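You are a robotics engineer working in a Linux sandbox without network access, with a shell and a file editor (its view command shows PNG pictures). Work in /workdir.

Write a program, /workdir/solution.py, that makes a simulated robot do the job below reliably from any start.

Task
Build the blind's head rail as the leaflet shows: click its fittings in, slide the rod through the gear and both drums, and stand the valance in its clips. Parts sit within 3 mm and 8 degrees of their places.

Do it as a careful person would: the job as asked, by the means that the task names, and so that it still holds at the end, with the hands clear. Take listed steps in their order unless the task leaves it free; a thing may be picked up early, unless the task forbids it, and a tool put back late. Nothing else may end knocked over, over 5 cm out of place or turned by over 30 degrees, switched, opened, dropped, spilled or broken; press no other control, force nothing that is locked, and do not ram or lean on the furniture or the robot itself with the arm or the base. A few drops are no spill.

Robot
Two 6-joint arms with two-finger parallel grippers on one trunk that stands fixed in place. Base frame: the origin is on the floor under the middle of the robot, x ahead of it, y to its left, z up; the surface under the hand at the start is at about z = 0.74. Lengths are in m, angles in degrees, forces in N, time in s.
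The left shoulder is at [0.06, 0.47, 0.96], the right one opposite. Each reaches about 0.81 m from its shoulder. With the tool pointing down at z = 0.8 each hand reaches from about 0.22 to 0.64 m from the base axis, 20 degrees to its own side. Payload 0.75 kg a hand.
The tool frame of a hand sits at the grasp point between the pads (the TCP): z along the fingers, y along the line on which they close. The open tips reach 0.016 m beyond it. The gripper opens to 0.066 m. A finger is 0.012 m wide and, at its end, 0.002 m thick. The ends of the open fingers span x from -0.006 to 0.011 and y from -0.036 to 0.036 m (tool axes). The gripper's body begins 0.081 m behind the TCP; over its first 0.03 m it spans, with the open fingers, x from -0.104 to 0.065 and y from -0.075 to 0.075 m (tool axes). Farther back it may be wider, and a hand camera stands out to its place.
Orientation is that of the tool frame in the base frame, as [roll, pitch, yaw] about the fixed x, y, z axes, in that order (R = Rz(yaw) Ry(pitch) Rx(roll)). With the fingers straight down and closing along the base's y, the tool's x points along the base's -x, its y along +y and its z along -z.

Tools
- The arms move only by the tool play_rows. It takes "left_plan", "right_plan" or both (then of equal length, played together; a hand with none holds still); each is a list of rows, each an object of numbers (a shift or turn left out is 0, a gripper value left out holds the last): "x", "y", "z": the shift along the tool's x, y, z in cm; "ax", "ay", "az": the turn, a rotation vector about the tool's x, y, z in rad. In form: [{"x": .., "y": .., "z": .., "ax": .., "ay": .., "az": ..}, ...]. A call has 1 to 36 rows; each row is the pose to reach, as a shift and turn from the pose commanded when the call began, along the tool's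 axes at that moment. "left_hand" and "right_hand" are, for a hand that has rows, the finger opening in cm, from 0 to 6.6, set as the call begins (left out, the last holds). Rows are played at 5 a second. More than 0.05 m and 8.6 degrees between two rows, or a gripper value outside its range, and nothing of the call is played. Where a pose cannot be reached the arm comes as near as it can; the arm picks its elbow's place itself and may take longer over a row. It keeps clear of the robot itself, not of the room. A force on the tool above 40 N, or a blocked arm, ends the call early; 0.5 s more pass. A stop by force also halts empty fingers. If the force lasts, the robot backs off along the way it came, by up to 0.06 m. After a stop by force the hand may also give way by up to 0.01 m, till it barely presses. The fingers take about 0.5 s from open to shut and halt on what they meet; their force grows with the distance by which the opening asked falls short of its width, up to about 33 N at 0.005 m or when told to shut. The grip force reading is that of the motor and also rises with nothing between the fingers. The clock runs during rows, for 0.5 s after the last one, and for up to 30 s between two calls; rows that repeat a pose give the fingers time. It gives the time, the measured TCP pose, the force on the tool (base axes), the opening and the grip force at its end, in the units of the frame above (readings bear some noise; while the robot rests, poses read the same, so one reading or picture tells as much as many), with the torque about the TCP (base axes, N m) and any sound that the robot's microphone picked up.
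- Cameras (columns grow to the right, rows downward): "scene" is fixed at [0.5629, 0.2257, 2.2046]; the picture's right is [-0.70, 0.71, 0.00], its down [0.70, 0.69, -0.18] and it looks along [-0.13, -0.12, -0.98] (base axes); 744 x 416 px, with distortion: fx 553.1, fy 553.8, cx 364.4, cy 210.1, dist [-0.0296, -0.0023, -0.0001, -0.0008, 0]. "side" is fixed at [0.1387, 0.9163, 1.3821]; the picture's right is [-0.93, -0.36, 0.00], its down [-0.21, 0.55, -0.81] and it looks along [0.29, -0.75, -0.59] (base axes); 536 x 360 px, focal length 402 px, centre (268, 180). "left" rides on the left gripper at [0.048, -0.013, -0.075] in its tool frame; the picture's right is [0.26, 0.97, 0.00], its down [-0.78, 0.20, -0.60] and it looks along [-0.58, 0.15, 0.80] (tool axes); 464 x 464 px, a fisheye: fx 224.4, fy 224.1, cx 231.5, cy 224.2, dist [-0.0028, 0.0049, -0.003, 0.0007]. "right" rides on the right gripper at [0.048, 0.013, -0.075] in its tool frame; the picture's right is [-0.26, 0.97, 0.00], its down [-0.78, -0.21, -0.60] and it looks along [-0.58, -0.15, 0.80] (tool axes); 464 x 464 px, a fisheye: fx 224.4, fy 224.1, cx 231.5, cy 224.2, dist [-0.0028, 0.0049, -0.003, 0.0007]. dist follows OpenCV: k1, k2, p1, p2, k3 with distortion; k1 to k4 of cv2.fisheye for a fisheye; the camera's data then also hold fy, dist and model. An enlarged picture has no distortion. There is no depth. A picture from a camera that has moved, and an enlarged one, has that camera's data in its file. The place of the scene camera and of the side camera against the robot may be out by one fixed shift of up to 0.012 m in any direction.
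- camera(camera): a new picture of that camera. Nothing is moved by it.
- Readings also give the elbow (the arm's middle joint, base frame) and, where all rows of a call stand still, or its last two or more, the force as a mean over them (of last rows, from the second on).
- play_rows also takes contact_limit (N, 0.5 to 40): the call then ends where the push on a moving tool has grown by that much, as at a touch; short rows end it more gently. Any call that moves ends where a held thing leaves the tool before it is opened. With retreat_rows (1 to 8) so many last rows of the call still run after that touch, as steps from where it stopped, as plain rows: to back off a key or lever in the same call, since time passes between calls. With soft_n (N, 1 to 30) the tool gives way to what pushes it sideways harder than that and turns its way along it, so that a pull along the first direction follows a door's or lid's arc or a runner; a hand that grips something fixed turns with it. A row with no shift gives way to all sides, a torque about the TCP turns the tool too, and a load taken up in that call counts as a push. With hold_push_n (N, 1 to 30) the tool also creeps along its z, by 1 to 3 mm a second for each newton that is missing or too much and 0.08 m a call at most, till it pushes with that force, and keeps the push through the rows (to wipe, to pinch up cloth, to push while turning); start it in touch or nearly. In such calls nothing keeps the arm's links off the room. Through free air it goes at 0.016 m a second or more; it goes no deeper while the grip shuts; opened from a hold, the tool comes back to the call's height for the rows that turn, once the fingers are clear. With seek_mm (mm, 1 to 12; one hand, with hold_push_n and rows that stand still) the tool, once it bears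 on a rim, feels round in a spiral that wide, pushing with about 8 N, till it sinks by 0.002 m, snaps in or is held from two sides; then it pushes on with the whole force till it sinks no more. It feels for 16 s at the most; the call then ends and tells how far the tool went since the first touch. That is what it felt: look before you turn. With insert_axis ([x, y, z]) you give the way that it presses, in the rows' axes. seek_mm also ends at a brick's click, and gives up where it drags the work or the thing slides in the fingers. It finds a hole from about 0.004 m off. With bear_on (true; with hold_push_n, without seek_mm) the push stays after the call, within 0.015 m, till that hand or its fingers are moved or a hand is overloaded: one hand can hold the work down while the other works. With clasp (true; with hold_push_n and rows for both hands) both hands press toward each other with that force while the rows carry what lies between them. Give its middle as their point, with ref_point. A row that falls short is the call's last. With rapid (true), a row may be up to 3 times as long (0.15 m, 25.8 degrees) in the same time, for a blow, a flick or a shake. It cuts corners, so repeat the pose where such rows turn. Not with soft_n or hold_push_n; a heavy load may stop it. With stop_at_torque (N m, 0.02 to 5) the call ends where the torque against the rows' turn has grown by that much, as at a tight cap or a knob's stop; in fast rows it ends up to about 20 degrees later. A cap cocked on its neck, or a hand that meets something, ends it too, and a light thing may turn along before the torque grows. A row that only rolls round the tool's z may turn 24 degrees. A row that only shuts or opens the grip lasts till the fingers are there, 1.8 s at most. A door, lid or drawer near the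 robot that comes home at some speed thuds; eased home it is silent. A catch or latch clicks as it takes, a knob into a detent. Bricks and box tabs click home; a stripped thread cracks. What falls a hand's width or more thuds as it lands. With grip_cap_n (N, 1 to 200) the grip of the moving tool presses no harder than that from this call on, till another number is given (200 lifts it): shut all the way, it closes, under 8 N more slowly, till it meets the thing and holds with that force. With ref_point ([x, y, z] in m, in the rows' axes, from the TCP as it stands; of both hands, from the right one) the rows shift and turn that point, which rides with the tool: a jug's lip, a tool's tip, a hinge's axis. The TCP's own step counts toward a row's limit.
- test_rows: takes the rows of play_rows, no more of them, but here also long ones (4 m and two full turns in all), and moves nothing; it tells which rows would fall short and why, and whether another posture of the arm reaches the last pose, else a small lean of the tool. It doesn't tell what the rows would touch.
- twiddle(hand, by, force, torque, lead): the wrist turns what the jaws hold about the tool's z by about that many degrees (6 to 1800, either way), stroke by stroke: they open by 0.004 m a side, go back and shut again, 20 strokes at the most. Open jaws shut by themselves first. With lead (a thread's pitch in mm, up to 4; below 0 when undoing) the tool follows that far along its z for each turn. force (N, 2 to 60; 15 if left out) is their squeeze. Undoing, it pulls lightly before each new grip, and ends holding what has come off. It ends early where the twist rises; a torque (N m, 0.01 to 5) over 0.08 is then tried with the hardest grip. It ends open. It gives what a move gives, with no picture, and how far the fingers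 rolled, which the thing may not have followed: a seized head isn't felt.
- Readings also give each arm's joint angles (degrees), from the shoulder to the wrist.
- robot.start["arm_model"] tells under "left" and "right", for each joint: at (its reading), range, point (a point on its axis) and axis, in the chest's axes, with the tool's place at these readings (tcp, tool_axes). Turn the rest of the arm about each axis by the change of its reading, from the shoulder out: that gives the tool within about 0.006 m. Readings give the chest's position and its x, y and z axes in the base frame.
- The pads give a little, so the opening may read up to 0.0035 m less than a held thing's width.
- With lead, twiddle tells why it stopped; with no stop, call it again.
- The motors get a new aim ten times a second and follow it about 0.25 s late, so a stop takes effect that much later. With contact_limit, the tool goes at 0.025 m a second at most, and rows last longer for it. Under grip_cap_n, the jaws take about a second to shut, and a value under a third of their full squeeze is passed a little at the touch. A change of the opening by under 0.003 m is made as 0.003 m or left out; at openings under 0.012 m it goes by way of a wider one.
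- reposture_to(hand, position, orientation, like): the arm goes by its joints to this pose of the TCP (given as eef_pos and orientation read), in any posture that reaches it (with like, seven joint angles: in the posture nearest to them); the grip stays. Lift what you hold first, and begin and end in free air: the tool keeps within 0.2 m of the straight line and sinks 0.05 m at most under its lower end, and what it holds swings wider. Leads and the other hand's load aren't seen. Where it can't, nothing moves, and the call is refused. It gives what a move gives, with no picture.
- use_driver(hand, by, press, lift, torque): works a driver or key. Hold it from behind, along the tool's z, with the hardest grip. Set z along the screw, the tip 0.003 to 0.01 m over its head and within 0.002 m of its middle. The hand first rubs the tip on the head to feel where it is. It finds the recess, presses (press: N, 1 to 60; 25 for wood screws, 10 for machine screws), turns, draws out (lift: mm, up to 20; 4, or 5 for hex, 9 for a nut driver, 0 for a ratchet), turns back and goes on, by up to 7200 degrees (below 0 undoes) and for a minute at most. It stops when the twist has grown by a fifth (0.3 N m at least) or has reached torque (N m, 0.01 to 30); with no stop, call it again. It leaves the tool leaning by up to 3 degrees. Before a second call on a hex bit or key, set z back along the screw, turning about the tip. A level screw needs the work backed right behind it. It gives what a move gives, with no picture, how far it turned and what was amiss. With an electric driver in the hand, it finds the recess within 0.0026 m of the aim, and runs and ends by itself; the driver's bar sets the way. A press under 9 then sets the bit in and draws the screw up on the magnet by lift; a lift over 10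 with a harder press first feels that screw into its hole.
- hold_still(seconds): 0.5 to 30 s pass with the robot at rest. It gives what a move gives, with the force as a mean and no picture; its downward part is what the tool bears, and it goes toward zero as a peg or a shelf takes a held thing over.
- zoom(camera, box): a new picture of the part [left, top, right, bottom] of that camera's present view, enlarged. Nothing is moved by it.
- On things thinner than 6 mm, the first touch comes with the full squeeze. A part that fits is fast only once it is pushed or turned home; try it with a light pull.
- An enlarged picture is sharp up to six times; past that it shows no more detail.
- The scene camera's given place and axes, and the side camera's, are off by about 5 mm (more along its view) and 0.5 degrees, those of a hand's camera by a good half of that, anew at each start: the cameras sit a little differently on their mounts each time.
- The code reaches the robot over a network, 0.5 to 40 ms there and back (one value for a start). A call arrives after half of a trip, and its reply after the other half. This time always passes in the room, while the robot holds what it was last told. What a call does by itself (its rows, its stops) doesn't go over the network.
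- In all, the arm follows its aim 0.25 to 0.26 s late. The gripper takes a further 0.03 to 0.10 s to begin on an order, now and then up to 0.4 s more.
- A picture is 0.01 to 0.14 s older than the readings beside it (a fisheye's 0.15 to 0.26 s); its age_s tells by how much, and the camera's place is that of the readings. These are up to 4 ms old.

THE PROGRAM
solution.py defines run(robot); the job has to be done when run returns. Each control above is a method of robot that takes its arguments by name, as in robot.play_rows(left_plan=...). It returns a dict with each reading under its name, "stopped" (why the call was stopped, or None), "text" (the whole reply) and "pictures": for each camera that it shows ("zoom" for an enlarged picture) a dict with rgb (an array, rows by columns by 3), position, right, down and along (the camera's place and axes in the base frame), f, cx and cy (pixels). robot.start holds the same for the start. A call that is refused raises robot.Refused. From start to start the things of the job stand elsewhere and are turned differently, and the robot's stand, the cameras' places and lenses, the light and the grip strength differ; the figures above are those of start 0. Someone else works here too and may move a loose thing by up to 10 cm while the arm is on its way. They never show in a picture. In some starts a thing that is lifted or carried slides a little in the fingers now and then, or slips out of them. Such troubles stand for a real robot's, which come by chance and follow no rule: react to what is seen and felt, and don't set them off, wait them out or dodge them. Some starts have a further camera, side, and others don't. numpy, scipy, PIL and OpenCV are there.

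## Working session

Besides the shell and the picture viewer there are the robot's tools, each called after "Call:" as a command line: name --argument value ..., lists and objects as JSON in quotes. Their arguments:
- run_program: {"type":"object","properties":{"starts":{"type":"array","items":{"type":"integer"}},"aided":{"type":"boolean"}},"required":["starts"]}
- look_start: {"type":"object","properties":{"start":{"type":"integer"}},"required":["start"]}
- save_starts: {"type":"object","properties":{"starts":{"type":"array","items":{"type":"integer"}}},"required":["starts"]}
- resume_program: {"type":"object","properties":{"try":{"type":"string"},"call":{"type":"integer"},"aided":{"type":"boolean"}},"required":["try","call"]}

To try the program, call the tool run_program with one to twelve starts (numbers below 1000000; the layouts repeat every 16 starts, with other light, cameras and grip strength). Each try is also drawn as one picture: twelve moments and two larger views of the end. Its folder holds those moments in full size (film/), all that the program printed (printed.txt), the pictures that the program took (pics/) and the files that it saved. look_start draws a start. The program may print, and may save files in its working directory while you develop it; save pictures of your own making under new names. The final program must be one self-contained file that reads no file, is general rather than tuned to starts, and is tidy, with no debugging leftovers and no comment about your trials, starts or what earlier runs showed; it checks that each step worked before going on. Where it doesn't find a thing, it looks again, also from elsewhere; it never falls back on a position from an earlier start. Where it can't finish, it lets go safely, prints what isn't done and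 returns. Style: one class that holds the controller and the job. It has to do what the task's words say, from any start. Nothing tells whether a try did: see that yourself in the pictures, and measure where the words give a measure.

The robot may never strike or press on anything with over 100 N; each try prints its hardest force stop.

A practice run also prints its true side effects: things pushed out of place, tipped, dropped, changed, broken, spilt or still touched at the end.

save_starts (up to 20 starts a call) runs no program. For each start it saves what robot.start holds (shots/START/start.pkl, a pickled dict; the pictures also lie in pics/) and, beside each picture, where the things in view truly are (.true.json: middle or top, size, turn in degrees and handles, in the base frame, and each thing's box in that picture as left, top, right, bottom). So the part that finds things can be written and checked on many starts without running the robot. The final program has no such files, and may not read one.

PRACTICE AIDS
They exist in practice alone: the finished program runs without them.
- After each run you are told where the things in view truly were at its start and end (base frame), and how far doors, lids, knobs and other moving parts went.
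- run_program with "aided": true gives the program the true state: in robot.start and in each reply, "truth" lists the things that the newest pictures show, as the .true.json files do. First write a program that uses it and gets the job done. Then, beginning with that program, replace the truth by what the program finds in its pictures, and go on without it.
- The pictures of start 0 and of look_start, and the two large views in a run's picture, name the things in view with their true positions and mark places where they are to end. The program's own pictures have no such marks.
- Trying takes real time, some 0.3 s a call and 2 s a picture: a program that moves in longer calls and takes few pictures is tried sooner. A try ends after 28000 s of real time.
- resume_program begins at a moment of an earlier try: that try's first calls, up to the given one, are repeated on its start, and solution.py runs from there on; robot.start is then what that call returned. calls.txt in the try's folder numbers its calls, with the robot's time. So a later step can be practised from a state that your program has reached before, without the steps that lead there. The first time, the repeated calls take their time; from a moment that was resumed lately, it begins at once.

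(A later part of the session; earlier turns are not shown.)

Call:
run_program --starts '[72,73,74,75,76,77,78,79,80,81,82,83]'

```text
start 72: the program ran to its end; ended at 1502 s after 738 calls; force stops 0; side effects: none; picture: runs/030_start72/film.png
truly, at the start (base frame, m): head rail middle [0.463, 0.103, 0.761], turned -90.0 degrees; ladder drum middle [0.444, 0.382, 0.753], turned -131.0 degrees; ladder drum middle [0.412, 0.485, 0.753], turned 130.0 degrees; tilt rod middle [0.567, 0.121, 0.759], turned -80.0 degrees; valance middle [0.61, 0.129, 0.772], turned -80.0 degrees; tilt gear middle [0.312, 0.611, 0.753], turned -89.0 degrees; cord lock middle [0.49, -0.298, 0.756], turned 83.0 degrees; drum cradle middle [0.525, 0.405, 0.757], turned 169.0 degrees; drum cover middle [0.634, -0.209, 0.75], turned 102.0 degrees; end plate middle [0.392, -0.07, 0.745], turned 6.0 degrees; drum cradle middle [0.331, 0.463, 0.757], turned 17.0 degrees; drum cover middle [0.431, -0.203, 0.75], turned 72.0 degrees; end plate middle [0.276, -0.299, 0.745], turned 165.0 degrees; valance clip middle [0.26, 0.19, 0.748], turned -176.0 degrees; valance clip middle [0.384, 0.188, 0.754], turned 18.0 degrees; valance clip middle [0.269, 0.285, 0.748], turned 123.0 degrees
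truly, at the end (base frame, m): head rail middle [0.463, 0.075, 0.761], turned -89.0 degrees; ladder drum middle [0.461, 0.173, 0.764], turned 91.0 degrees; ladder drum middle [0.464, -0.027, 0.764], turned -89.0 degrees; tilt rod middle [0.462, 0.099, 0.763], turned -89.0 degrees; valance middle [0.427, 0.074, 0.772], turned -89.0 degrees; tilt gear middle [0.46, 0.246, 0.76], turned 91.0 degrees; cord lock middle [0.465, -0.093, 0.759], turned -89.0 degrees; drum cradle middle [0.461, 0.174, 0.761], turned 91.0 degrees; drum cover middle [0.464, -0.025, 0.782], turned 91.0 degrees; end plate middle [0.459, 0.287, 0.762], turned 91.0 degrees; drum cradle middle [0.464, -0.025, 0.761], turned 91.0 degrees; drum cover middle [0.461, 0.174, 0.782], turned 91.0 degrees; end plate middle [0.466, -0.138, 0.762], turned -89.0 degrees; valance clip middle [0.43, 0.074, 0.763], turned -89.0 degrees; valance clip middle [0.433, -0.064, 0.763], turned -89.0 degrees; valance clip middle [0.428, 0.212, 0.763], turned -89.0 degrees
While fitting the tilt gear: the fingers missed the tilt gear.
While fitting the right end plate: it does not click this way up.

start 73: the program ran to its end; ended at 1314 s after 634 calls; force stops 0; side effects: none; picture: runs/030_start73/film.png
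truly, at the start (base frame, m): head rail middle [0.42, 0.11, 0.761], turned -90.0 degrees; ladder drum middle [0.217, 0.189, 0.753], turned -3.0 degrees; ladder drum middle [0.347, 0.081, 0.753], turned 128.0 degrees; tilt rod middle [0.497, 0.158, 0.759], turned -89.0 degrees; valance middle [0.54, 0.158, 0.772], turned -89.0 degrees; tilt gear middle [0.276, 0.386, 0.753], turned 0.0 degrees; cord lock middle [0.302, -0.23, 0.756], turned -47.0 degrees; drum cradle middle [0.389, 0.41, 0.757], turned 128.0 degrees; drum cover middle [0.31, -0.02, 0.75], turned 84.0 degrees; end plate middle [0.456, -0.314, 0.745], turned 157.0 degrees; drum cradle middle [0.572, 0.424, 0.757], turned -93.0 degrees; drum cover middle [0.438, -0.202, 0.75], turned -175.0 degrees; end plate middle [0.499, -0.135, 0.745], turned 8.0 degrees; valance clip middle [0.316, 0.28, 0.752], turned -15.0 degrees; valance clip middle [0.217, -0.025, 0.748], turned 172.0 degrees; valance clip middle [0.332, -0.113, 0.748], turned -150.0 degrees
truly, at the end (base frame, m): head rail middle [0.421, 0.11, 0.761], turned -89.0 degrees; ladder drum middle [0.422, 0.009, 0.764], turned 91.0 degrees; ladder drum middle [0.419, 0.209, 0.764], turned 91.0 degrees; tilt rod middle [0.42, 0.134, 0.763], turned -89.0 degrees; valance middle [0.385, 0.111, 0.772], turned -89.0 degrees; tilt gear middle [0.418, 0.282, 0.76], turned 91.0 degrees; cord lock middle [0.424, -0.058, 0.759], turned 90.0 degrees; drum cradle middle [0.423, 0.01, 0.761], turned -90.0 degrees; drum cover middle [0.42, 0.21, 0.782], turned 91.0 degrees; end plate middle [0.418, 0.323, 0.762], turned -89.0 degrees; drum cradle middle [0.42, 0.21, 0.761], turned 91.0 degrees; drum cover middle [0.423, 0.01, 0.782], turned -90.0 degrees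; end plate middle [0.424, -0.102, 0.762], turned -89.0 degrees; valance clip middle [0.389, 0.11, 0.763], turned -88.0 degrees; valance clip middle [0.391, -0.028, 0.763], turned -89.0 degrees; valance clip middle [0.387, 0.248, 0.763], turned -89.0 degrees
While fitting the middle valance clip: the valance clip is not where it was.
While fitting the middle valance clip: the right arm was stopped: out of reach.

start 74: the program ran to its end; ended at 1993 s after 969 calls; force stops 0; side effects: none; picture: runs/030_start74/film.png
truly, at the start (base frame, m): head rail middle [0.532, 0.064, 0.761], turned -91.0 degrees; ladder drum middle [0.338, 0.43, 0.753], turned -56.0 degrees; ladder drum middle [0.462, 0.119, 0.753], turned 122.0 degrees; tilt rod middle [0.592, 0.11, 0.759], turned -90.0 degrees; valance middle [0.635, 0.11, 0.772], turned -90.0 degrees; tilt gear middle [0.507, 0.632, 0.753], turned 46.0 degrees; cord lock middle [0.425, -0.017, 0.756], turned -142.0 degrees; drum cradle middle [0.408, 0.377, 0.757], turned -22.0 degrees; drum cover middle [0.427, -0.179, 0.75], turned 18.0 degrees; end plate middle [0.339, -0.235, 0.745], turned -136.0 degrees; drum cradle middle [0.508, 0.415, 0.757], turned 117.0 degrees; drum cover middle [0.648, -0.185, 0.75], turned 170.0 degrees; end plate middle [0.344, -0.112, 0.745], turned 37.0 degrees; valance clip middle [0.687, 0.195, 0.748], turned -71.0 degrees; valance clip middle [0.324, 0.221, 0.748], turned 131.0 degrees; valance clip middle [0.317, 0.177, 0.748], turned -125.0 degrees
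truly, at the end (base frame, m): head rail middle [0.531, 0.029, 0.761], turned -89.0 degrees; ladder drum middle [0.533, -0.072, 0.764], turned 91.0 degrees; ladder drum middle [0.529, 0.128, 0.764], turned 91.0 degrees; tilt rod middle [0.53, 0.053, 0.763], turned -89.0 degrees; valance middle [0.496, 0.028, 0.772], turned -89.0 degrees; tilt gear middle [0.527, 0.201, 0.76], turned 91.0 degrees; cord lock middle [0.535, -0.139, 0.759], turned 91.0 degrees; drum cradle middle [0.529, 0.129, 0.761], turned 91.0 degrees; drum cover middle [0.529, 0.129, 0.782], turned 91.0 degrees; end plate middle [0.527, 0.242, 0.762], turned 91.0 degrees; drum cradle middle [0.533, -0.071, 0.761], turned 91.0 degrees; drum cover middle [0.533, -0.071, 0.782], turned -90.0 degrees; end plate middle [0.536, -0.183, 0.762], turned 91.0 degrees; valance clip middle [0.502, -0.11, 0.763], turned -89.0 degrees; valance clip middle [0.496, 0.166, 0.763], turned -89.0 degrees; valance clip middle [0.499, 0.028, 0.763], turned -89.0 degrees
While fitting the left end plate: it does not click this way up.
While fitting the left end plate: it does not click this way up.

start 75: the program ran to its end; ended at 1690 s after 802 calls; force stops 0; side effects: none; picture: runs/030_start75/film.png
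truly, at the start (base frame, m): head rail middle [0.52, 0.06, 0.761], turned -90.0 degrees; ladder drum middle [0.44, 0.339, 0.753], turned 110.0 degrees; ladder drum middle [0.446, 0.086, 0.753], turned 101.0 degrees; tilt rod middle [0.593, 0.115, 0.759], turned -90.0 degrees; valance middle [0.636, 0.115, 0.772], turned -90.0 degrees; tilt gear middle [0.496, 0.436, 0.753], turned -78.0 degrees; cord lock middle [0.464, -0.285, 0.756], turned 4.0 degrees; drum cradle middle [0.376, 0.33, 0.757], turned 99.0 degrees; drum cover middle [0.321, -0.085, 0.75], turned 2.0 degrees; end plate middle [0.304, 0.097, 0.745], turned 103.0 degrees; drum cradle middle [0.405, 0.557, 0.757], turned -79.0 degrees; drum cover middle [0.416, -0.109, 0.75], turned 84.0 degrees; end plate middle [0.389, -0.261, 0.745], turned -139.0 degrees; valance clip middle [0.389, -0.162, 0.748], turned -96.0 degrees; valance clip middle [0.451, 0.255, 0.748], turned 149.0 degrees; valance clip middle [0.309, 0.03, 0.748], turned -144.0 degrees
truly, at the end (base frame, m): head rail middle [0.518, 0.036, 0.761], turned -89.0 degrees; ladder drum middle [0.516, 0.135, 0.764], turned 91.0 degrees; ladder drum middle [0.518, -0.065, 0.764], turned -90.0 degrees; tilt rod middle [0.517, 0.06, 0.763], turned -89.0 degrees; valance middle [0.483, 0.037, 0.772], turned -89.0 degrees; tilt gear middle [0.516, 0.208, 0.76], turned -90.0 degrees; cord lock middle [0.52, -0.132, 0.759], turned 90.0 degrees; drum cradle middle [0.519, -0.064, 0.761], turned -89.0 degrees; drum cover middle [0.516, 0.136, 0.782], turned 91.0 degrees; end plate middle [0.52, -0.176, 0.762], turned 91.0 degrees; drum cradle middle [0.517, 0.136, 0.761], turned 91.0 degrees; drum cover middle [0.519, -0.064, 0.782], turned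 90.0 degrees; end plate middle [0.515, 0.249, 0.762], turned -90.0 degrees; valance clip middle [0.484, 0.174, 0.763], turned -89.0 degrees; valance clip middle [0.487, -0.102, 0.763], turned -90.0 degrees; valance clip middle [0.485, 0.036, 0.763], turned -89.0 degrees
While fitting the left end plate: it does not click this way up.

start 76: the program ran to its end; ended at 1405 s after 673 calls; force stops 0; side effects: none; picture: runs/030_start76/film.png
truly, at the start (base frame, m): head rail middle [0.47, 0.16, 0.761], turned -90.0 degrees; ladder drum middle [0.265, 0.219, 0.753], turned 76.0 degrees; ladder drum middle [0.343, 0.387, 0.757], turned 104.0 degrees; tilt rod middle [0.554, 0.206, 0.759], turned -80.0 degrees; valance middle [0.597, 0.214, 0.772], turned -80.0 degrees; tilt gear middle [0.374, 0.496, 0.753], turned 97.0 degrees; cord lock middle [0.303, 0.018, 0.756], turned -82.0 degrees; drum cradle middle [0.442, 0.577, 0.757], turned 76.0 degrees; drum cover middle [0.38, -0.04, 0.75], turned 94.0 degrees; end plate middle [0.554, -0.086, 0.745], turned -126.0 degrees; drum cradle middle [0.458, 0.491, 0.757], turned 120.0 degrees; drum cover middle [0.521, -0.165, 0.75], turned -74.0 degrees; end plate middle [0.39, -0.142, 0.745], turned -131.0 degrees; valance clip middle [0.469, 0.423, 0.748], turned -113.0 degrees; valance clip middle [0.379, 0.075, 0.748], turned -107.0 degrees; valance clip middle [0.302, -0.152, 0.748], turned -74.0 degrees
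truly, at the end (base frame, m): head rail middle [0.46, 0.143, 0.761], turned -90.0 degrees; ladder drum middle [0.459, 0.242, 0.764], turned -90.0 degrees; ladder drum middle [0.46, 0.042, 0.764], turned -90.0 degrees; tilt rod middle [0.459, 0.167, 0.763], turned -90.0 degrees; valance middle [0.424, 0.143, 0.772], turned -90.0 degrees; tilt gear middle [0.459, 0.315, 0.76], turned 90.0 degrees; cord lock middle [0.461, -0.025, 0.759], turned -90.0 degrees; drum cradle middle [0.459, 0.243, 0.761], turned 91.0 degrees; drum cover middle [0.459, 0.243, 0.782], turned -90.0 degrees; end plate middle [0.461, -0.07, 0.762], turned -90.0 degrees; drum cradle middle [0.46, 0.043, 0.761], turned -90.0 degrees; drum cover middle [0.46, 0.043, 0.782], turned -89.0 degrees; end plate middle [0.459, 0.355, 0.762], turned 90.0 degrees; valance clip middle [0.427, 0.281, 0.763], turned -90.0 degrees; valance clip middle [0.428, 0.005, 0.763], turned -90.0 degrees; valance clip middle [0.428, 0.143, 0.763], turned -90.0 degrees
While fitting the right drum cover: the fingers missed the drum cover.
While fitting the left end plate: it does not click this way up.

start 77: the program ran to its end; ended at 1516 s after 747 calls; force stops 0; side effects: none; picture: runs/030_start77/film.png
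truly, at the start (base frame, m): head rail middle [0.481, 0.202, 0.761], turned -90.0 degrees; ladder drum middle [0.48, 0.46, 0.753], turned 168.0 degrees; ladder drum middle [0.358, -0.089, 0.753], turned -74.0 degrees; tilt rod middle [0.549, 0.157, 0.759], turned -91.0 degrees; valance middle [0.592, 0.156, 0.772], turned -91.0 degrees; tilt gear middle [0.373, 0.591, 0.753], turned -147.0 degrees; cord lock middle [0.468, -0.114, 0.756], turned 127.0 degrees; drum cradle middle [0.368, 0.45, 0.757], turned -37.0 degrees; drum cover middle [0.412, -0.218, 0.75], turned -33.0 degrees; end plate middle [0.294, -0.161, 0.745], turned 156.0 degrees; drum cradle middle [0.554, 0.439, 0.757], turned -94.0 degrees; drum cover middle [0.258, 0.321, 0.75], turned -9.0 degrees; end plate middle [0.266, -0.01, 0.745], turned -99.0 degrees; valance clip middle [0.416, 0.32, 0.748], turned -155.0 degrees; valance clip middle [0.374, 0.152, 0.752], turned -4.0 degrees; valance clip middle [0.338, 0.013, 0.748], turned -51.0 degrees
truly, at the end (base frame, m): head rail middle [0.486, 0.201, 0.761], turned -91.0 degrees; ladder drum middle [0.488, 0.3, 0.764], turned 89.0 degrees; ladder drum middle [0.485, 0.099, 0.764], turned -91.0 degrees; tilt rod middle [0.486, 0.225, 0.763], turned -91.0 degrees; valance middle [0.451, 0.199, 0.772], turned -91.0 degrees; tilt gear middle [0.489, 0.373, 0.76], turned 88.0 degrees; cord lock middle [0.484, 0.033, 0.759], turned 90.0 degrees; drum cradle middle [0.485, 0.101, 0.761], turned 89.0 degrees; drum cover middle [0.485, 0.101, 0.782], turned -91.0 degrees; end plate middle [0.489, 0.413, 0.762], turned 89.0 degrees; drum cradle middle [0.488, 0.301, 0.761], turned -90.0 degrees; drum cover middle [0.488, 0.301, 0.782], turned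 -91.0 degrees; end plate middle [0.484, -0.012, 0.762], turned -91.0 degrees; valance clip middle [0.456, 0.339, 0.763], turned -90.0 degrees; valance clip middle [0.452, 0.063, 0.763], turned -90.0 degrees; valance clip middle [0.454, 0.201, 0.763], turned -90.0 degrees
While fitting the left drum cover: the left arm was stopped: out of reach.
While fitting the right end plate: it does not click this way up.
While fitting the valance: no way was found to bring the valance on.

start 78: the program ran to its end; ended at 1532 s after 724 calls; force stops 0; side effects: none; picture: runs/030_start78/film.png
truly, at the start (base frame, m): head rail middle [0.42, 0.11, 0.761], turned -90.0 degrees; ladder drum middle [0.516, 0.386, 0.753], turned 114.0 degrees; ladder drum middle [0.215, 0.399, 0.753], turned -115.0 degrees; tilt rod middle [0.501, 0.128, 0.759], turned -96.0 degrees; valance middle [0.544, 0.123, 0.772], turned -96.0 degrees; tilt gear middle [0.297, 0.513, 0.753], turned 85.0 degrees; cord lock middle [0.583, -0.172, 0.756], turned -78.0 degrees; drum cradle middle [0.285, 0.424, 0.757], turned -67.0 degrees; drum cover middle [0.436, -0.269, 0.75], turned -78.0 degrees; end plate middle [0.505, -0.324, 0.745], turned -153.0 degrees; drum cradle middle [0.391, 0.378, 0.757], turned 19.0 degrees; drum cover middle [0.293, -0.307, 0.75], turned -166.0 degrees; end plate middle [0.283, -0.199, 0.745], turned -172.0 degrees; valance clip middle [0.214, 0.3, 0.748], turned -133.0 degrees; valance clip middle [0.359, 0.089, 0.748], turned -64.0 degrees; valance clip middle [0.31, -0.136, 0.748], turned 65.0 degrees
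truly, at the end (base frame, m): head rail middle [0.421, 0.109, 0.761], turned -89.0 degrees; ladder drum middle [0.42, 0.208, 0.764], turned -89.0 degrees; ladder drum middle [0.422, 0.008, 0.764], turned 91.0 degrees; tilt rod middle [0.421, 0.133, 0.763], turned -90.0 degrees; valance middle [0.386, 0.108, 0.772], turned -89.0 degrees; tilt gear middle [0.42, 0.281, 0.76], turned 90.0 degrees; cord lock middle [0.423, -0.059, 0.759], turned -90.0 degrees; drum cradle middle [0.423, 0.009, 0.761], turned 91.0 degrees; drum cover middle [0.42, 0.209, 0.782], turned -90.0 degrees; end plate middle [0.424, -0.103, 0.762], turned -89.0 degrees; drum cradle middle [0.42, 0.209, 0.761], turned 91.0 degrees; drum cover middle [0.423, 0.009, 0.782], turned -89.0 degrees; end plate middle [0.419, 0.322, 0.762], turned 91.0 degrees; valance clip middle [0.391, -0.029, 0.763], turned -89.0 degrees; valance clip middle [0.389, 0.109, 0.763], turned -89.0 degrees; valance clip middle [0.388, 0.247, 0.763], turned -89.0 degrees
While fitting the right end plate: it does not click this way up.

start 79: the program ran to its end; ended at 682 s after 425 calls; force stops 0; side effects: none; picture: runs/030_start79/film.png
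truly, at the start (base frame, m): head rail middle [0.425, 0.131, 0.761], turned -90.0 degrees; ladder drum middle [0.278, 0.01, 0.753], turned -136.0 degrees; ladder drum middle [0.205, 0.35, 0.753], turned -94.0 degrees; tilt rod middle [0.505, 0.243, 0.759], turned -84.0 degrees; valance middle [0.548, 0.248, 0.772], turned -84.0 degrees; tilt gear middle [0.262, 0.453, 0.753], turned 147.0 degrees; cord lock middle [0.33, -0.036, 0.756], turned -103.0 degrees; drum cradle middle [0.241, 0.583, 0.757], turned 118.0 degrees; drum cover middle [0.245, -0.118, 0.75], turned 102.0 degrees; end plate middle [0.34, -0.125, 0.745], turned 166.0 degrees; drum cradle middle [0.372, 0.676, 0.757], turned 81.0 degrees; drum cover middle [0.563, -0.266, 0.75], turned 53.0 degrees; end plate middle [0.321, -0.207, 0.745], turned -78.0 degrees; valance clip middle [0.443, 0.522, 0.748], turned 127.0 degrees; valance clip middle [0.354, 0.349, 0.748], turned -103.0 degrees; valance clip middle [0.356, 0.231, 0.748], turned 10.0 degrees
truly, at the end (base frame, m): head rail middle [0.426, 0.133, 0.761], turned -90.0 degrees; ladder drum middle [0.426, 0.233, 0.764], turned -90.0 degrees; ladder drum middle [0.426, 0.034, 0.764], turned 90.0 degrees; tilt rod middle [0.505, 0.243, 0.759], turned -84.0 degrees; valance middle [0.548, 0.248, 0.772], turned -84.0 degrees; tilt gear middle [0.425, 0.305, 0.76], turned 90.0 degrees; cord lock middle [0.426, -0.035, 0.759], turned -90.0 degrees; drum cradle middle [0.426, 0.033, 0.761], turned -90.0 degrees; drum cover middle [0.425, 0.233, 0.782], turned 91.0 degrees; end plate middle [0.34, -0.125, 0.745], turned 166.0 degrees; drum cradle middle [0.425, 0.233, 0.761], turned -90.0 degrees; drum cover middle [0.426, 0.033, 0.782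], turned 90.0 degrees; end plate middle [0.321, -0.207, 0.745], turned -78.0 degrees; valance clip middle [0.443, 0.522, 0.748], turned 127.0 degrees; valance clip middle [0.354, 0.349, 0.748], turned -103.0 degrees; valance clip middle [0.356, 0.231, 0.748], turned 10.0 degrees
While fitting the tilt rod: the tilt rod is not where it was.
While fitting the tilt rod: no way was found to bring the tilt rod to the gear.
While fitting the tilt rod: no way was found to bring the tilt rod to the gear.
While fitting the tilt rod: no way was found to bring the tilt rod to the gear.
While fitting the tilt rod: no way was found to bring the tilt rod to the gear.
While fitting the tilt rod: no way was found to bring the tilt rod to the gear.
While fitting the tilt rod: no way was found to bring the tilt rod to the gear.
While fitting the tilt rod: no way was found to bring the tilt rod to the gear.
While fitting the tilt rod: no way was found to bring the tilt rod to the gear.
While fitting the tilt rod: no way was found to bring the tilt rod to the gear.
While fitting the tilt rod: no way was found to bring the tilt rod to the gear.
While fitting the tilt rod: no way was found to bring the tilt rod to the gear.

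start 80: the program ran to its end; ended at 1581 s after 760 calls; force stops 0; side effects: none; picture: runs/030_start80/film.png
truly, at the start (base frame, m): head rail middle [0.52, 0.11, 0.761], turned -90.0 degrees; ladder drum middle [0.374, -0.014, 0.753], turned 166.0 degrees; ladder drum middle [0.318, 0.22, 0.753], turned -87.0 degrees; tilt rod middle [0.59, 0.122, 0.759], turned -87.0 degrees; valance middle [0.633, 0.124, 0.772], turned -87.0 degrees; tilt gear middle [0.423, 0.43, 0.753], turned -68.0 degrees; cord lock middle [0.546, -0.302, 0.756], turned -121.0 degrees; drum cradle middle [0.508, 0.479, 0.757], turned 2.0 degrees; drum cover middle [0.388, -0.107, 0.75], turned -49.0 degrees; end plate middle [0.493, -0.199, 0.745], turned 130.0 degrees; drum cradle middle [0.412, 0.539, 0.757], turned -33.0 degrees; drum cover middle [0.406, -0.225, 0.75], turned 82.0 degrees; end plate middle [0.307, -0.063, 0.745], turned 61.0 degrees; valance clip middle [0.43, 0.279, 0.751], turned 1.0 degrees; valance clip middle [0.448, 0.006, 0.748], turned -170.0 degrees; valance clip middle [0.315, 0.088, 0.748], turned -75.0 degrees
truly, at the end (base frame, m): head rail middle [0.505, 0.076, 0.761], turned -89.0 degrees; ladder drum middle [0.507, -0.025, 0.764], turned -89.0 degrees; ladder drum middle [0.504, 0.175, 0.764], turned 91.0 degrees; tilt rod middle [0.505, 0.1, 0.763], turned -89.0 degrees; valance middle [0.47, 0.075, 0.772], turned -89.0 degrees; tilt gear middle [0.502, 0.248, 0.76], turned 91.0 degrees; cord lock middle [0.508, -0.092, 0.759], turned -90.0 degrees; drum cradle middle [0.504, 0.176, 0.761], turned -89.0 degrees; drum cover middle [0.507, -0.024, 0.782], turned 91.0 degrees; end plate middle [0.501, 0.289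, 0.762], turned -89.0 degrees; drum cradle middle [0.507, -0.024, 0.761], turned -89.0 degrees; drum cover middle [0.504, 0.176, 0.782], turned -89.0 degrees; end plate middle [0.509, -0.136, 0.762], turned 91.0 degrees; valance clip middle [0.471, 0.214, 0.763], turned -89.0 degrees; valance clip middle [0.476, -0.063, 0.763], turned -87.0 degrees; valance clip middle [0.473, 0.076, 0.763], turned -88.0 degrees
While fitting the left end plate: it does not click this way up.

start 81: the program ran to its end; ended at 1748 s after 836 calls; force stops 0; side effects: none; picture: runs/030_start81/film.png
truly, at the start (base frame, m): head rail middle [0.432, 0.08, 0.761], turned -90.0 degrees; ladder drum middle [0.267, 0.499, 0.753], turned 69.0 degrees; ladder drum middle [0.345, -0.011, 0.753], turned 161.0 degrees; tilt rod middle [0.493, 0.119, 0.759], turned -90.0 degrees; valance middle [0.536, 0.119, 0.772], turned -90.0 degrees; tilt gear middle [0.341, 0.539, 0.753], turned 69.0 degrees; cord lock middle [0.265, -0.087, 0.756], turned -141.0 degrees; drum cradle middle [0.539, 0.409, 0.757], turned -53.0 degrees; drum cover middle [0.368, -0.186, 0.75], turned -90.0 degrees; end plate middle [0.277, -0.297, 0.745], turned 101.0 degrees; drum cradle middle [0.222, 0.652, 0.757], turned 105.0 degrees; drum cover middle [0.433, -0.207, 0.75], turned 106.0 degrees; end plate middle [0.583, -0.188, 0.745], turned 9.0 degrees; valance clip middle [0.21, 0.101, 0.748], turned -105.0 degrees; valance clip middle [0.568, -0.074, 0.748], turned 16.0 degrees; valance clip middle [0.243, 0.36, 0.748], turned 126.0 degrees
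truly, at the end (base frame, m): head rail middle [0.432, 0.079, 0.761], turned -91.0 degrees; ladder drum middle [0.431, -0.022, 0.764], turned 89.0 degrees; ladder drum middle [0.433, 0.178, 0.764], turned 90.0 degrees; tilt rod middle [0.432, 0.104, 0.763], turned -91.0 degrees; valance middle [0.397, 0.078, 0.772], turned -91.0 degrees; tilt gear middle [0.435, 0.251, 0.76], turned 89.0 degrees; cord lock middle [0.43, -0.089, 0.759], turned 89.0 degrees; drum cradle middle [0.434, 0.179, 0.761], turned 90.0 degrees; drum cover middle [0.431, -0.021, 0.782], turned -92.0 degrees; end plate middle [0.435, 0.292, 0.762], turned -91.0 degrees; drum cradle middle [0.431, -0.021, 0.761], turned -91.0 degrees; drum cover middle [0.434, 0.179, 0.782], turned -90.0 degrees; end plate middle [0.43, -0.133, 0.762], turned -90.0 degrees; valance clip middle [0.4, 0.08, 0.763], turned -90.0 degrees; valance clip middle [0.398, -0.058, 0.763], turned -90.0 degrees; valance clip middle [0.402, 0.218, 0.763], turned -91.0 degrees
While fitting the left ladder drum: the fingers missed the ladder drum.
While fitting the right end plate: it does not click this way up.

start 82: the program ran to its end; ended at 1736 s after 911 calls; force stops 0; side effects: none; picture: runs/030_start82/film.png
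truly, at the start (base frame, m): head rail middle [0.518, 0.245, 0.761], turned -90.0 degrees; ladder drum middle [0.308, 0.348, 0.753], turned 124.0 degrees; ladder drum middle [0.301, 0.587, 0.753], turned 116.0 degrees; tilt rod middle [0.595, 0.229, 0.759], turned -89.0 degrees; valance middle [0.638, 0.23, 0.772], turned -89.0 degrees; tilt gear middle [0.659, 0.51, 0.753], turned 76.0 degrees; cord lock middle [0.466, -0.087, 0.756], turned -53.0 degrees; drum cradle middle [0.441, 0.692, 0.757], turned 148.0 degrees; drum cover middle [0.322, -0.144, 0.75], turned 132.0 degrees; end plate middle [0.642, -0.085, 0.745], turned 7.0 degrees; drum cradle middle [0.352, 0.687, 0.757], turned -159.0 degrees; drum cover middle [0.328, 0.029, 0.75], turned 22.0 degrees; end plate middle [0.358, 0.128, 0.745], turned 96.0 degrees; valance clip middle [0.329, 0.221, 0.748], turned 20.0 degrees; valance clip middle [0.423, 0.567, 0.748], turned -25.0 degrees; valance clip middle [0.448, 0.326, 0.751], turned -21.0 degrees
truly, at the end (base frame, m): head rail middle [0.513, 0.247, 0.761], turned -90.0 degrees; ladder drum middle [0.514, 0.345, 0.764], turned -90.0 degrees; ladder drum middle [0.512, 0.146, 0.764], turned 90.0 degrees; tilt rod middle [0.513, 0.271, 0.763], turned -90.0 degrees; valance middle [0.478, 0.23, 0.772], turned -90.0 degrees; tilt gear middle [0.514, 0.419, 0.76], turned -90.0 degrees; cord lock middle [0.512, 0.079, 0.759], turned 90.0 degrees; drum cradle middle [0.514, 0.347, 0.761], turned 89.0 degrees; drum cover middle [0.513, 0.147, 0.782], turned 89.0 degrees; end plate middle [0.512, 0.034, 0.762], turned -91.0 degrees; drum cradle middle [0.513, 0.147, 0.761], turned 89.0 degrees; drum cover middle [0.514, 0.347, 0.782], turned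 90.0 degrees; end plate middle [0.515, 0.459, 0.762], turned 89.0 degrees; valance clip middle [0.481, 0.247, 0.763], turned -91.0 degrees; valance clip middle [0.482, 0.385, 0.763], turned -90.0 degrees; valance clip middle [0.48, 0.109, 0.763], turned -91.0 degrees
While fitting the left end plate: it does not click this way up.
While fitting the right end plate: it does not click this way up.
While fitting the valance: the left arm was stopped: stopped in row 9 (left hand): the held thing left the tool; the commanded pose is now the measured one.
While fitting the valance: the left arm was stopped: out of reach.

start 83: the program ran to its end; ended at 1833 s after 877 calls; force stops 0; side effects: none; picture: runs/030_start83/film.png
truly, at the start (base frame, m): head rail middle [0.42, 0.06, 0.761], turned -90.0 degrees; ladder drum middle [0.214, 0.336, 0.753], turned 1.0 degrees; ladder drum middle [0.228, 0.199, 0.753], turned -100.0 degrees; tilt rod middle [0.478, 0.06, 0.759], turned -90.0 degrees; valance middle [0.521, 0.061, 0.772], turned -90.0 degrees; tilt gear middle [0.523, 0.439, 0.753], turned -3.0 degrees; cord lock middle [0.328, -0.071, 0.756], turned -21.0 degrees; drum cradle middle [0.404, 0.565, 0.757], turned 120.0 degrees; drum cover middle [0.407, -0.23, 0.75], turned -102.0 degrees; end plate middle [0.583, -0.171, 0.745], turned 156.0 degrees; drum cradle middle [0.282, 0.356, 0.757], turned -151.0 degrees; drum cover middle [0.208, -0.12, 0.75], turned 170.0 degrees; end plate middle [0.263, -0.229, 0.745], turned -150.0 degrees; valance clip middle [0.245, 0.057, 0.753], turned -163.0 degrees; valance clip middle [0.33, -0.148, 0.748], turned 40.0 degrees; valance clip middle [0.348, 0.158, 0.748], turned -57.0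 degrees
truly, at the end (base frame, m): head rail middle [0.427, 0.061, 0.761], turned -89.0 degrees; ladder drum middle [0.427, 0.159, 0.764], turned -89.0 degrees; ladder drum middle [0.429, -0.04, 0.764], turned -89.0 degrees; tilt rod middle [0.427, 0.085, 0.763], turned -89.0 degrees; valance middle [0.392, 0.063, 0.772], turned -89.0 degrees; tilt gear middle [0.425, 0.233, 0.76], turned -90.0 degrees; cord lock middle [0.429, -0.107, 0.759], turned 91.0 degrees; drum cradle middle [0.426, 0.161, 0.761], turned -89.0 degrees; drum cover middle [0.426, 0.161, 0.782], turned -89.0 degrees; end plate middle [0.43, -0.152, 0.762], turned -89.0 degrees; drum cradle middle [0.429, -0.039, 0.761], turned 91.0 degrees; drum cover middle [0.429, -0.039, 0.782], turned 92.0 degrees; end plate middle [0.425, 0.273, 0.762], turned 91.0 degrees; valance clip middle [0.397, -0.078, 0.763], turned -87.0 degrees; valance clip middle [0.393, 0.198, 0.763], turned -89.0 degrees; valance clip middle [0.395, 0.06, 0.763], turned -88.0 degrees
While fitting the left end plate: it does not click this way up.
While fitting the left end plate: it does not click this way up.
While fitting the valance: the valance is not in its place.
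```

```bash
cd /workdir; ls runs/030_start79; awk '/CHECKPOINT s7/{p=1} p' runs/030_start79/log.txt | cut -c1-180 | head -60
```

```text
calls.log
calls.txt
ck_prep.pkl
ck_s0.pkl
ck_s1.pkl
ck_s2.pkl
ck_s3.pkl
ck_s4.pkl
ck_s5.pkl
ck_s6.pkl
ck_s7.pkl
film
film.png
log.txt
ov
pics
printed.txt
raw
solution.py
 549.5 c275 CHECKPOINT s7 rail [427.  132.2 740.2]
 549.5 c275 PICK rod left w6 o22 tw0 legs1 cost-0.0 [507.8 243.6 759.1] z [  0.  -0. -10.]
 567.8 c279   look61 rod28[-0.5  0.3 -0.2] rest62[-0.5  0.2 -0.2] rail73 vala91
 567.8 c279 TROUBLE the tilt rod is not where it was
 570.7 c281 INSPECT rod [507.8 243.6 740. ]
 574.2 c283   look62 rail77[ 1.8 -1.   0.1] rest64[ 1.5 -0.8  0. ] vala92
 574.2 c285   -> False
 574.2 c285 SURVEY
 583.3 c296   NOTE rod [507.9 243.6 759.1] -> [506.3 239.3 743. ] up [0. 0. 1.] f0.74 c0.22 m5.8
 583.3 c296   lost []
 583.3 c296 INSPECT rod [506.3 239.3 743. ]
 596.5 c299   look63 rail76[-0.5  0.2  0.1] rest62[-0.4  0.2  0. ] vala92
 596.5 c301   -> False
 596.5 c301 INSPECT rod [460. 225. 740.]
 599.4 c303   look64 rail64[-0.2  0.3 -0.1] rest45[-0.3  0.3 -0.1] vala89
 599.4 c305   -> False
 599.4 c305 INSPECT rod [620. 225. 740.]
 602.7 c307   look65 rest66[-0.4  0.1 -0.1] vala91[-0.4  0.2 -0.1] rail79
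 602.7 c309   -> False
 602.7 c309 INSPECT rod [460. 400. 740.]
 606.8 c311   look66 rest45[ 0.1  0.3 -0.3] rail64[ 0.3  0.2 -0.2] vala90
 606.8 c313   NOTE rod [506.2 239.3 743. ] -> [510.9 246.  743. ] up [0. 0. 1.] f0.48 c0.37 m3.9
 606.8 c314   look67 rod53[-0.2  0.2  0.2] rail76[-0.6  0.1  0.2] rest45 gear36
 606.8 c314   -> True
 606.8 c314 TROUBLE no way was found to bring the tilt rod to the gear
 610.3 c316 SURVEY
 617.2 c326   lost []
 617.2 c326 TROUBLE no way was found to bring the tilt rod to the gear
 624.4 c328 SURVEY
 624.4 c337   lost []
 624.4 c337 TROUBLE no way was found to bring the tilt rod to the gear
 631.3 c339 SURVEY
 631.3 c348   lost []
 631.3 c348 TROUBLE no way was found to bring the tilt rod to the gear
 638.3 c350 SURVEY
 638.3 c359   lost []
 638.3 c359 TROUBLE no way was found to bring the tilt rod to the gear
 645.5 c361 SURVEY
 645.5 c370   lost []
 645.5 c370 TROUBLE no way was found to bring the tilt rod to the gear
 652.6 c372 SURVEY
 652.6 c381   lost []
 652.6 c381 TROUBLE no way was found to bring the tilt rod to the gear
 659.7 c383 SURVEY
 659.7 c392   lost []
 659.7 c392 TROUBLE no way was found to bring the tilt rod to the gear
 667.1 c394 SURVEY
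 667.1 c403   lost []
 667.1 c403 TROUBLE no way was found to bring the tilt rod to the gear
 674.3 c405 SURVEY
 674.3 c414   lost []
 674.3 c414 TROUBLE no way was found to bring the tilt rod to the gear
 681.5 c416 SURVEY
 681.5 c425   lost []
 681.5 c425 Traceback (most recent call last):
  File "solution.py", line 2212, in run
    for k,step in enumerate(STEPS): j.carry_out(step); j.checkpoint(f's{k}')
                                    ~~~~~~~~~~~^^^^^^
  File "solution.py", line 2076, in carry_out
    raise RuntimeError(f'{step.name} could not be fitted')
```

```bash
cd /workdir; for s in 82 83 77; do echo == $s; awk '/CHECKPOINT s13/{p=1} p' runs/030_start$s/log.txt | cut -c1-180 | head -80; done
```

```text
== 82
1610.8 c823 CHECKPOINT s13 rail [511.8 246.2 740.1]
1610.8 c823 PICK vala left w6 o22 tw0 legs1 cost1.3 [636.1 229.1 772. ] z [ 0.2 -3.8 -9.2]
1614.5 c825   look162 vala95[ 0.8 -2.2  2.3] rail70[ 0.2 -2.1  2.5] rest60 boar75
1619.1 c828   sink 2 [-0.2  0.7 14. ] -> [ 1.6 -0.6  2.3 -0.6 -0.1 -0.1] 0.67
1621.8 c830   fingers 0.0 -> 5.4
1624.4 c831 STOP stopped in row 9 (left hand): the held thing left the tool; the commanded pose is now the measured one
1625.1 c832 TROUBLE the left arm was stopped: stopped in row 9 (left hand): the held thing left the tool; the commanded pose is now the measured one
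1627.8 c834 INSPECT vala [636.3 229.3 740. ]
1632.5 c836   look163 rail80[-0.1  0.5 -0.2] rest55[-0.1  0.5 -0.2] rod61
1632.5 c838   -> False
1632.5 c838 SURVEY
1640.6 c849   NOTE vala [636.3 229.2 834. ] -> [651.  234.9 766. ] up [-0. -0.  1.] f0.93 c0.66 m16.7
1640.6 c849   lost []
1640.6 c849 INSPECT vala [651.  234.9 766. ]
1650.1 c851   look164 rail79[-1.   1.3 -0.2] rest52[-1.   1.2 -0.3] rod59
1650.1 c853   -> False
1650.1 c853 INSPECT vala [620. 225. 740.]
1652.2 c855   look165 rail34[ 1.  -1.   0.1] rest52[ 1.3 -1.   0.4] rod44
1652.2 c857   -> False
1652.2 c857 INSPECT vala [620. 400. 740.]
1655.2 c859   look166 rail52[-0.1  0.3 -0.6] rest54[ 0.1  0.5 -0.8] cove71
1655.2 c861   NOTE vala [651.  234.9 766. ] -> [652.3 252.5 766. ] up [0. 0. 1.] f0.37 c0.37 m3.2
1655.2 c862   look167 vala59[0.  0.2 0.1] rail89[-0.1 -0.2  0.2] rest58 rod54
1655.2 c862   -> True
1655.2 c862 PICK vala left w7 o23 tw8 legs1 cost4.3 [652.4 252.8 766. ] z [ 1.  -3.9 -9.1]
1662.8 c864   SHIFT vala  [-1.7  0.2  0.   0.   0.1  1.5]
1662.8 c864   look168 vala43[ 0.   0.  -0.6] rail75[-0.2  0.5 -0.5] rest90 rod54
1670.6 c869   sink 4 [ 4.   0.9 33.9] -> [13.5 -1.3 34.2 -1.9 -3.4  0.5] 0.67
1673.8 c871   fingers 0.0 -> 0.0
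1675.3 c872 OUT OF REACH
1676.1 c873 TROUBLE the left arm was stopped: out of reach
1678.7 c875 SURVEY
1686.6 c887   lost []
1686.6 c887 PICK vala left w7 o23 tw8 legs1 cost4.0 [650.9 253.  766. ] z [ 1.2 -2.6 -9.6]
1697.8 c889   SHIFT vala  [-7.   0.3  0.  -0.  -0.  -0.2]
1697.8 c889   look169 vala88[-0.1 -0.4 -1.1] rest60[-0.6 -0.3 -1. ] rail70 boar65
1704.5 c894   sink 4 [-0.6  0.7 12. ] -> [-1.6  0.5 -1.4 -0.1  0.6 -0.3] 0.67
1707.2 c896   fingers 0.0 -> 5.4
1710.1 c898   look170 vala94[ 0.7 -0.1  0. ]
1710.1 c898   in hand [-0.3  1.  -0.4  7.6 -0.3  2.2]
1710.1 c898 INSERT vala on rail release21 z [ 0.  -2.7 -9.6]
1714.6 c900   look171 rail73[ 0.6 -0.   0.2] vala92[ 0.1 -0.1  0.2] rest57 boar64 cove61
1717.0 c902   look172 vala94[ 0.1 -0.   0.2] rail65[-0.8  0.4 -0.4] rest70 boar67 cove54
1719.3 c903   sink 1 [-1.5  0.7  9.8] -> [-3.   0.8 -1.7  0.4  0.5 -0.4] 0.61
1719.3 c903   offset [-0.9 -6.2 30.4] [-0.5  0.4 -0.4]
1720.8 c905   look173 vala95[ 0.  -0.   0.2] rail68[ 0.1 -0.2  0.2] rest74 boar69 cove58
1724.8 c907   sink 2 [-2.5  0.7 21.6] -> [-1.9  0.6 -0.5  0.1  0.3 -0.3] 0.68
1724.8 c907   offset [-0.6 -1.4 -1.5] [-0.3  0.1 -0.3]
1726.1 c908   fingers 21.4 -> 21.1
1728.0 c910   look174 vala97[ 1.   0.1 -0.3] rail88[ 0.5  0.1 -0.3] rest71 boar68 cove61
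1728.0 c910   seated True [  0.  -34.5   5.7] [ 1.6 -0.  -0. ]
1728.0 c910   offset [-0.  -0.2 -0. ] [ 1.6 -0.  -0. ]
1728.0 c910 CHECKPOINT s14 rail [511.3 245.6 740.1]
1735.9 c911 DONE
1735.9 c911 real 2928.212126970291 cpu 148.236804075
== 83
1720.5 c810 CHECKPOINT s13 rail [417.7  62.3 740.3]
1720.5 c810 PICK vala left w6 o22 tw0 legs1 cost0.6 [523.1  60.7 772. ] z [ 0.1 -2.6 -9.7]
1739.2 c815   look160 vala90[-0.7 -0.4  0.2] rail71[-0.9 -0.4  0.5] rest60 cove58
1745.9 c820   sink 4 [-1.1  0.1 18.1] -> [-1.9  1.2 -1.7  0.4  0.3 -0.3] 0.73
1748.5 c822   fingers 0.0 -> 5.3
1751.3 c824   look161 vala87[-0.2  0.  -0.3]
1751.3 c824   in hand [ 0.5  0.  -1.9 -0.3 -0.1  0. ]
1751.3 c824 INSERT vala on rail release21 z [ 0.1 -2.6 -9.7]
1755.5 c826   look162 rail77[ 0.6 -1.1  0.2] vala91[ 0.1 -0.  -0. ] rest57 boar68 cove61
1757.7 c828   look163 vala92[ 0.1 -0.  -0. ] rail84[-0.2  0.  -0. ] rest64 boar71 cove54
1763.2 c832   sink 4 [-1.7  2.7  8. ] -> [-1.7  2.2 -2.1  0.5  0.3 -0.2] 0.72
1763.2 c832   offset [-2.3 -4.7 29.9] [-0.2  0.5 -0.2]
1764.8 c834   look164 vala91[-0. -0.  0.] rail81[-0.2  0.2 -0.3] rest64 boar71 rod65
1767.9 c835   sink 1 [-1.5  0.6 21.8] -> [-1.3  0.4  1.1 -0.  -0.1 -0.2] 0.87
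1767.9 c835   offset [-0.5 -0.8  0.1] [ 0.1 -0.  -0.2]
1769.2 c836   fingers 21.3 -> 21.3
1771.1 c838   SHIFT vala  [-0.   6.8  0.2  0.1 -0.  -0. ]
1771.1 c838   SHIFT rail  [ 6.8 -1.2 -0.  -0.  -0.   0.2]
1771.1 c838   look165 vala69[-0.4  0.3 -0.7] rail80[ 0.1 -0.4 -0.5] boar64 rest83 cove59
1771.1 c838   seated True [ -0.7 -29.1   5.6] [ 0.2  0.1 -0.3]
1771.1 c838   offset [-0.6  5.8 -0.1] [ 0.2  0.1 -0.3]
1771.1 c838 TROUBLE the valance is not in its place
1774.1 c840 SURVEY
1784.0 c851   lost []
1784.0 c851 PICK vala left w6 o22 tw0 legs1 cost-0.0 [396.4  60.1 771.8] z [  0.   0. -10.]
1795.6 c854   look166 vala85[-0.7  0.2 -0.3] boar73[-0.7  0.1 -0.3] rail67 rest87
1798.8 c856   sink 1 [-0.4  0.2 13.4] -> [-0.8  0.9 -2.4  0.3  0.1 -0.1] 0.87
1801.5 c858   fingers 0.0 -> 5.3
1804.2 c860   look167 vala84[ 0.1  0.  -0.2]
1804.2 c860   in hand [-0.4 -0.  -1.9  0.2  0.1 -0.1]
1804.2 c860 INSERT vala on rail release21 z [ -0.   0. -10.]
1806.1 c862   SHIFT rail  [ 4.5  0.9  0.  -0.  -0.  -0.1]
1806.1 c862   look168 rail83[ 0.2 -0.  -0.3] vala83[-0.   0.  -0.2] boar72 rest69 rod33
1808.2 c864   look169 vala85[ 0.  -0.  -0.2] rail82[ 0.4 -0.4  0.1] rest68 boar74 rod38
1811.5 c866   sink 2 [-1.2  0.4  6.6] -> [-1.2  1.5 -1.4  0.4  0.2 -0.1] 0.87
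1811.5 c866   offset [-1.6 -4.2 30.6] [-0.2  0.4 -0.1]
1813.1 c868   look170 vala85[-0.  -0.  -0.1] rail77[-0.1  0.2 -0.1] rest70 boar77 rod40
1819.3 c872   sink 4 [-1.1 -0.8 18.8] -> [-0.9  0.4  0.1  0.3 -0.2  0.1] 0.92
1819.3 c872   offset [-0.4 -0.3 -0.9] [0.2 0.3 0.1]
1820.7 c873   fingers 21.3 -> 21.3
1822.6 c875   look171 vala94[-0.4 -0.2 -0.1] rail75[ 0.2 -0.2 -0.2] boar73 rest93 rod41
1822.6 c875   seated True [  0.  -35.6   5.8] [-0.4 -0.   0.1]
1822.6 c875   offset [ 0.  -0.4  0.1] [-0.4 -0.   0.1]
1822.6 c875 CHECKPOINT s14 rail [430.3  61.1 740.3]
1833.0 c877 DONE
1833.0 c877 real 3103.697687625885 cpu 161.875820786
== 77
1417.5 c690 CHECKPOINT s13 rail [475.4 198.5 740.2]
1417.5 c690 PICK vala left w6 o22 tw0 legs1 cost0.8 [588.1 153.4 772. ] z [ 0.1 -2.6 -9.7]
1436.2 c695   look137 vala93[ 0.5 -0.7 -2.2] rail71[ 0.4 -0.9 -1.8] rest57 cove56
1442.9 c700   sink 4 [-1.3  0.7 12.7] -> [-0.2  0.3 -3.4 -0.   0.2 -0. ] 0.8
1445.7 c702   fingers 0.0 -> 5.3
1448.4 c704   look138 vala80[ 0.3 -0.1  0.2]
1448.4 c704   in hand [ 1.2  0.1 -3.5  0.6  0.1  0.2]
1448.4 c704 TROUBLE no way was found to bring the valance on
1451.7 c706 PUT vala [588.3 153.4 745.9]
1453.4 c708   look139 vala82[-0.2  0.  -0.3] rail90[-1.2  0.3 -0.3] rest65 rod91
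1457.9 c710   sink 1 [-1.1  0.5 21.5] -> [ 4.3 -1.8 12.4 -0.6 -0.9  0.3] 0.8
1459.2 c711   fingers 22.0 -> 22.0
1461.0 c712 SURVEY
1469.6 c724   lost []
1469.6 c724 PICK vala left w6 o22 tw0 legs1 cost0.9 [588.1 153.4 771.9] z [ 0.1 -2.6 -9.7]
1479.9 c727   look140 vala82[ 3.2 -0.2  2.9] rail68[1.  0.6 2.3] rest50 cove56
1483.2 c729   sink 1 [-0.1  0.6 14.3] -> [-1.1  1.  -1.7  0.2  0.3 -0. ] 0.8
1485.9 c731   fingers 0.0 -> 5.3
1488.6 c733   SHIFT vala held [ 5.3 -0.3 -6.5  0.8  5.5 -0.1]
1488.6 c733   look141 vala84[-0.  -0.2  0.1]
1488.6 c733   in hand [ 1.8  0.4 -6.2  0.8  5.9 -0.1]
1488.6 c733 INSERT vala on rail release21 z [-0.1 -1.6 -9.9]
1495.1 c736   look142 rail78[-0.2  0.3 -1. ] vala85[-0.1  0.3 -0. ] boar74 rest61 rod76
1497.3 c738   look143 vala86[-0.  -0.1  0.2] rail78[-0.3  0.  -0.3] rest68 boar74 rod78
1499.4 c739   sink 1 [-0.3  0.4  8.4] -> [-0.3  1.1 -2.1  0.5  0.2  0. ] 0.61
1499.4 c739   offset [-1.2 -3.3 29.6] [-0.2  0.5  0. ]
1501.0 c741   look144 vala85[-0.1 -0.  -0.1] rail83[ 0.1  0.  -0.2] rest66 boar76 rod76
1503.9 c742   sink 1 [-1.3  0.1 20.4] -> [-0.4 -0.4 -1.   0.   0.1  0.1] 0.55
1503.9 c742   offset [ 0.4  0.1 -2.1] [-0.1  0.   0.1]
1505.3 c743   fingers 21.3 -> 21.3
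1507.4 c745   SHIFT rail  [ 7.7 -0.8 -0.   0.   0.  -1.1]
1507.4 c745   look145 vala80[-1.  -0.   0.2] rail84[-0.  -0.  -0.1] rest65 boar76 rod72
1507.4 c745   seated True [ -0.  -35.9   5.9] [-1.3  0.  -0.1]
1507.4 c745   offset [ 0.  -0.3  0.2] [-1.3  0.  -0.1]
1507.4 c745 CHECKPOINT s14 rail [483.2 197.2 740.2]
1516.4 c747 DONE
1516.4 c747 real 2465.3199520111084 cpu 136.923378607
```

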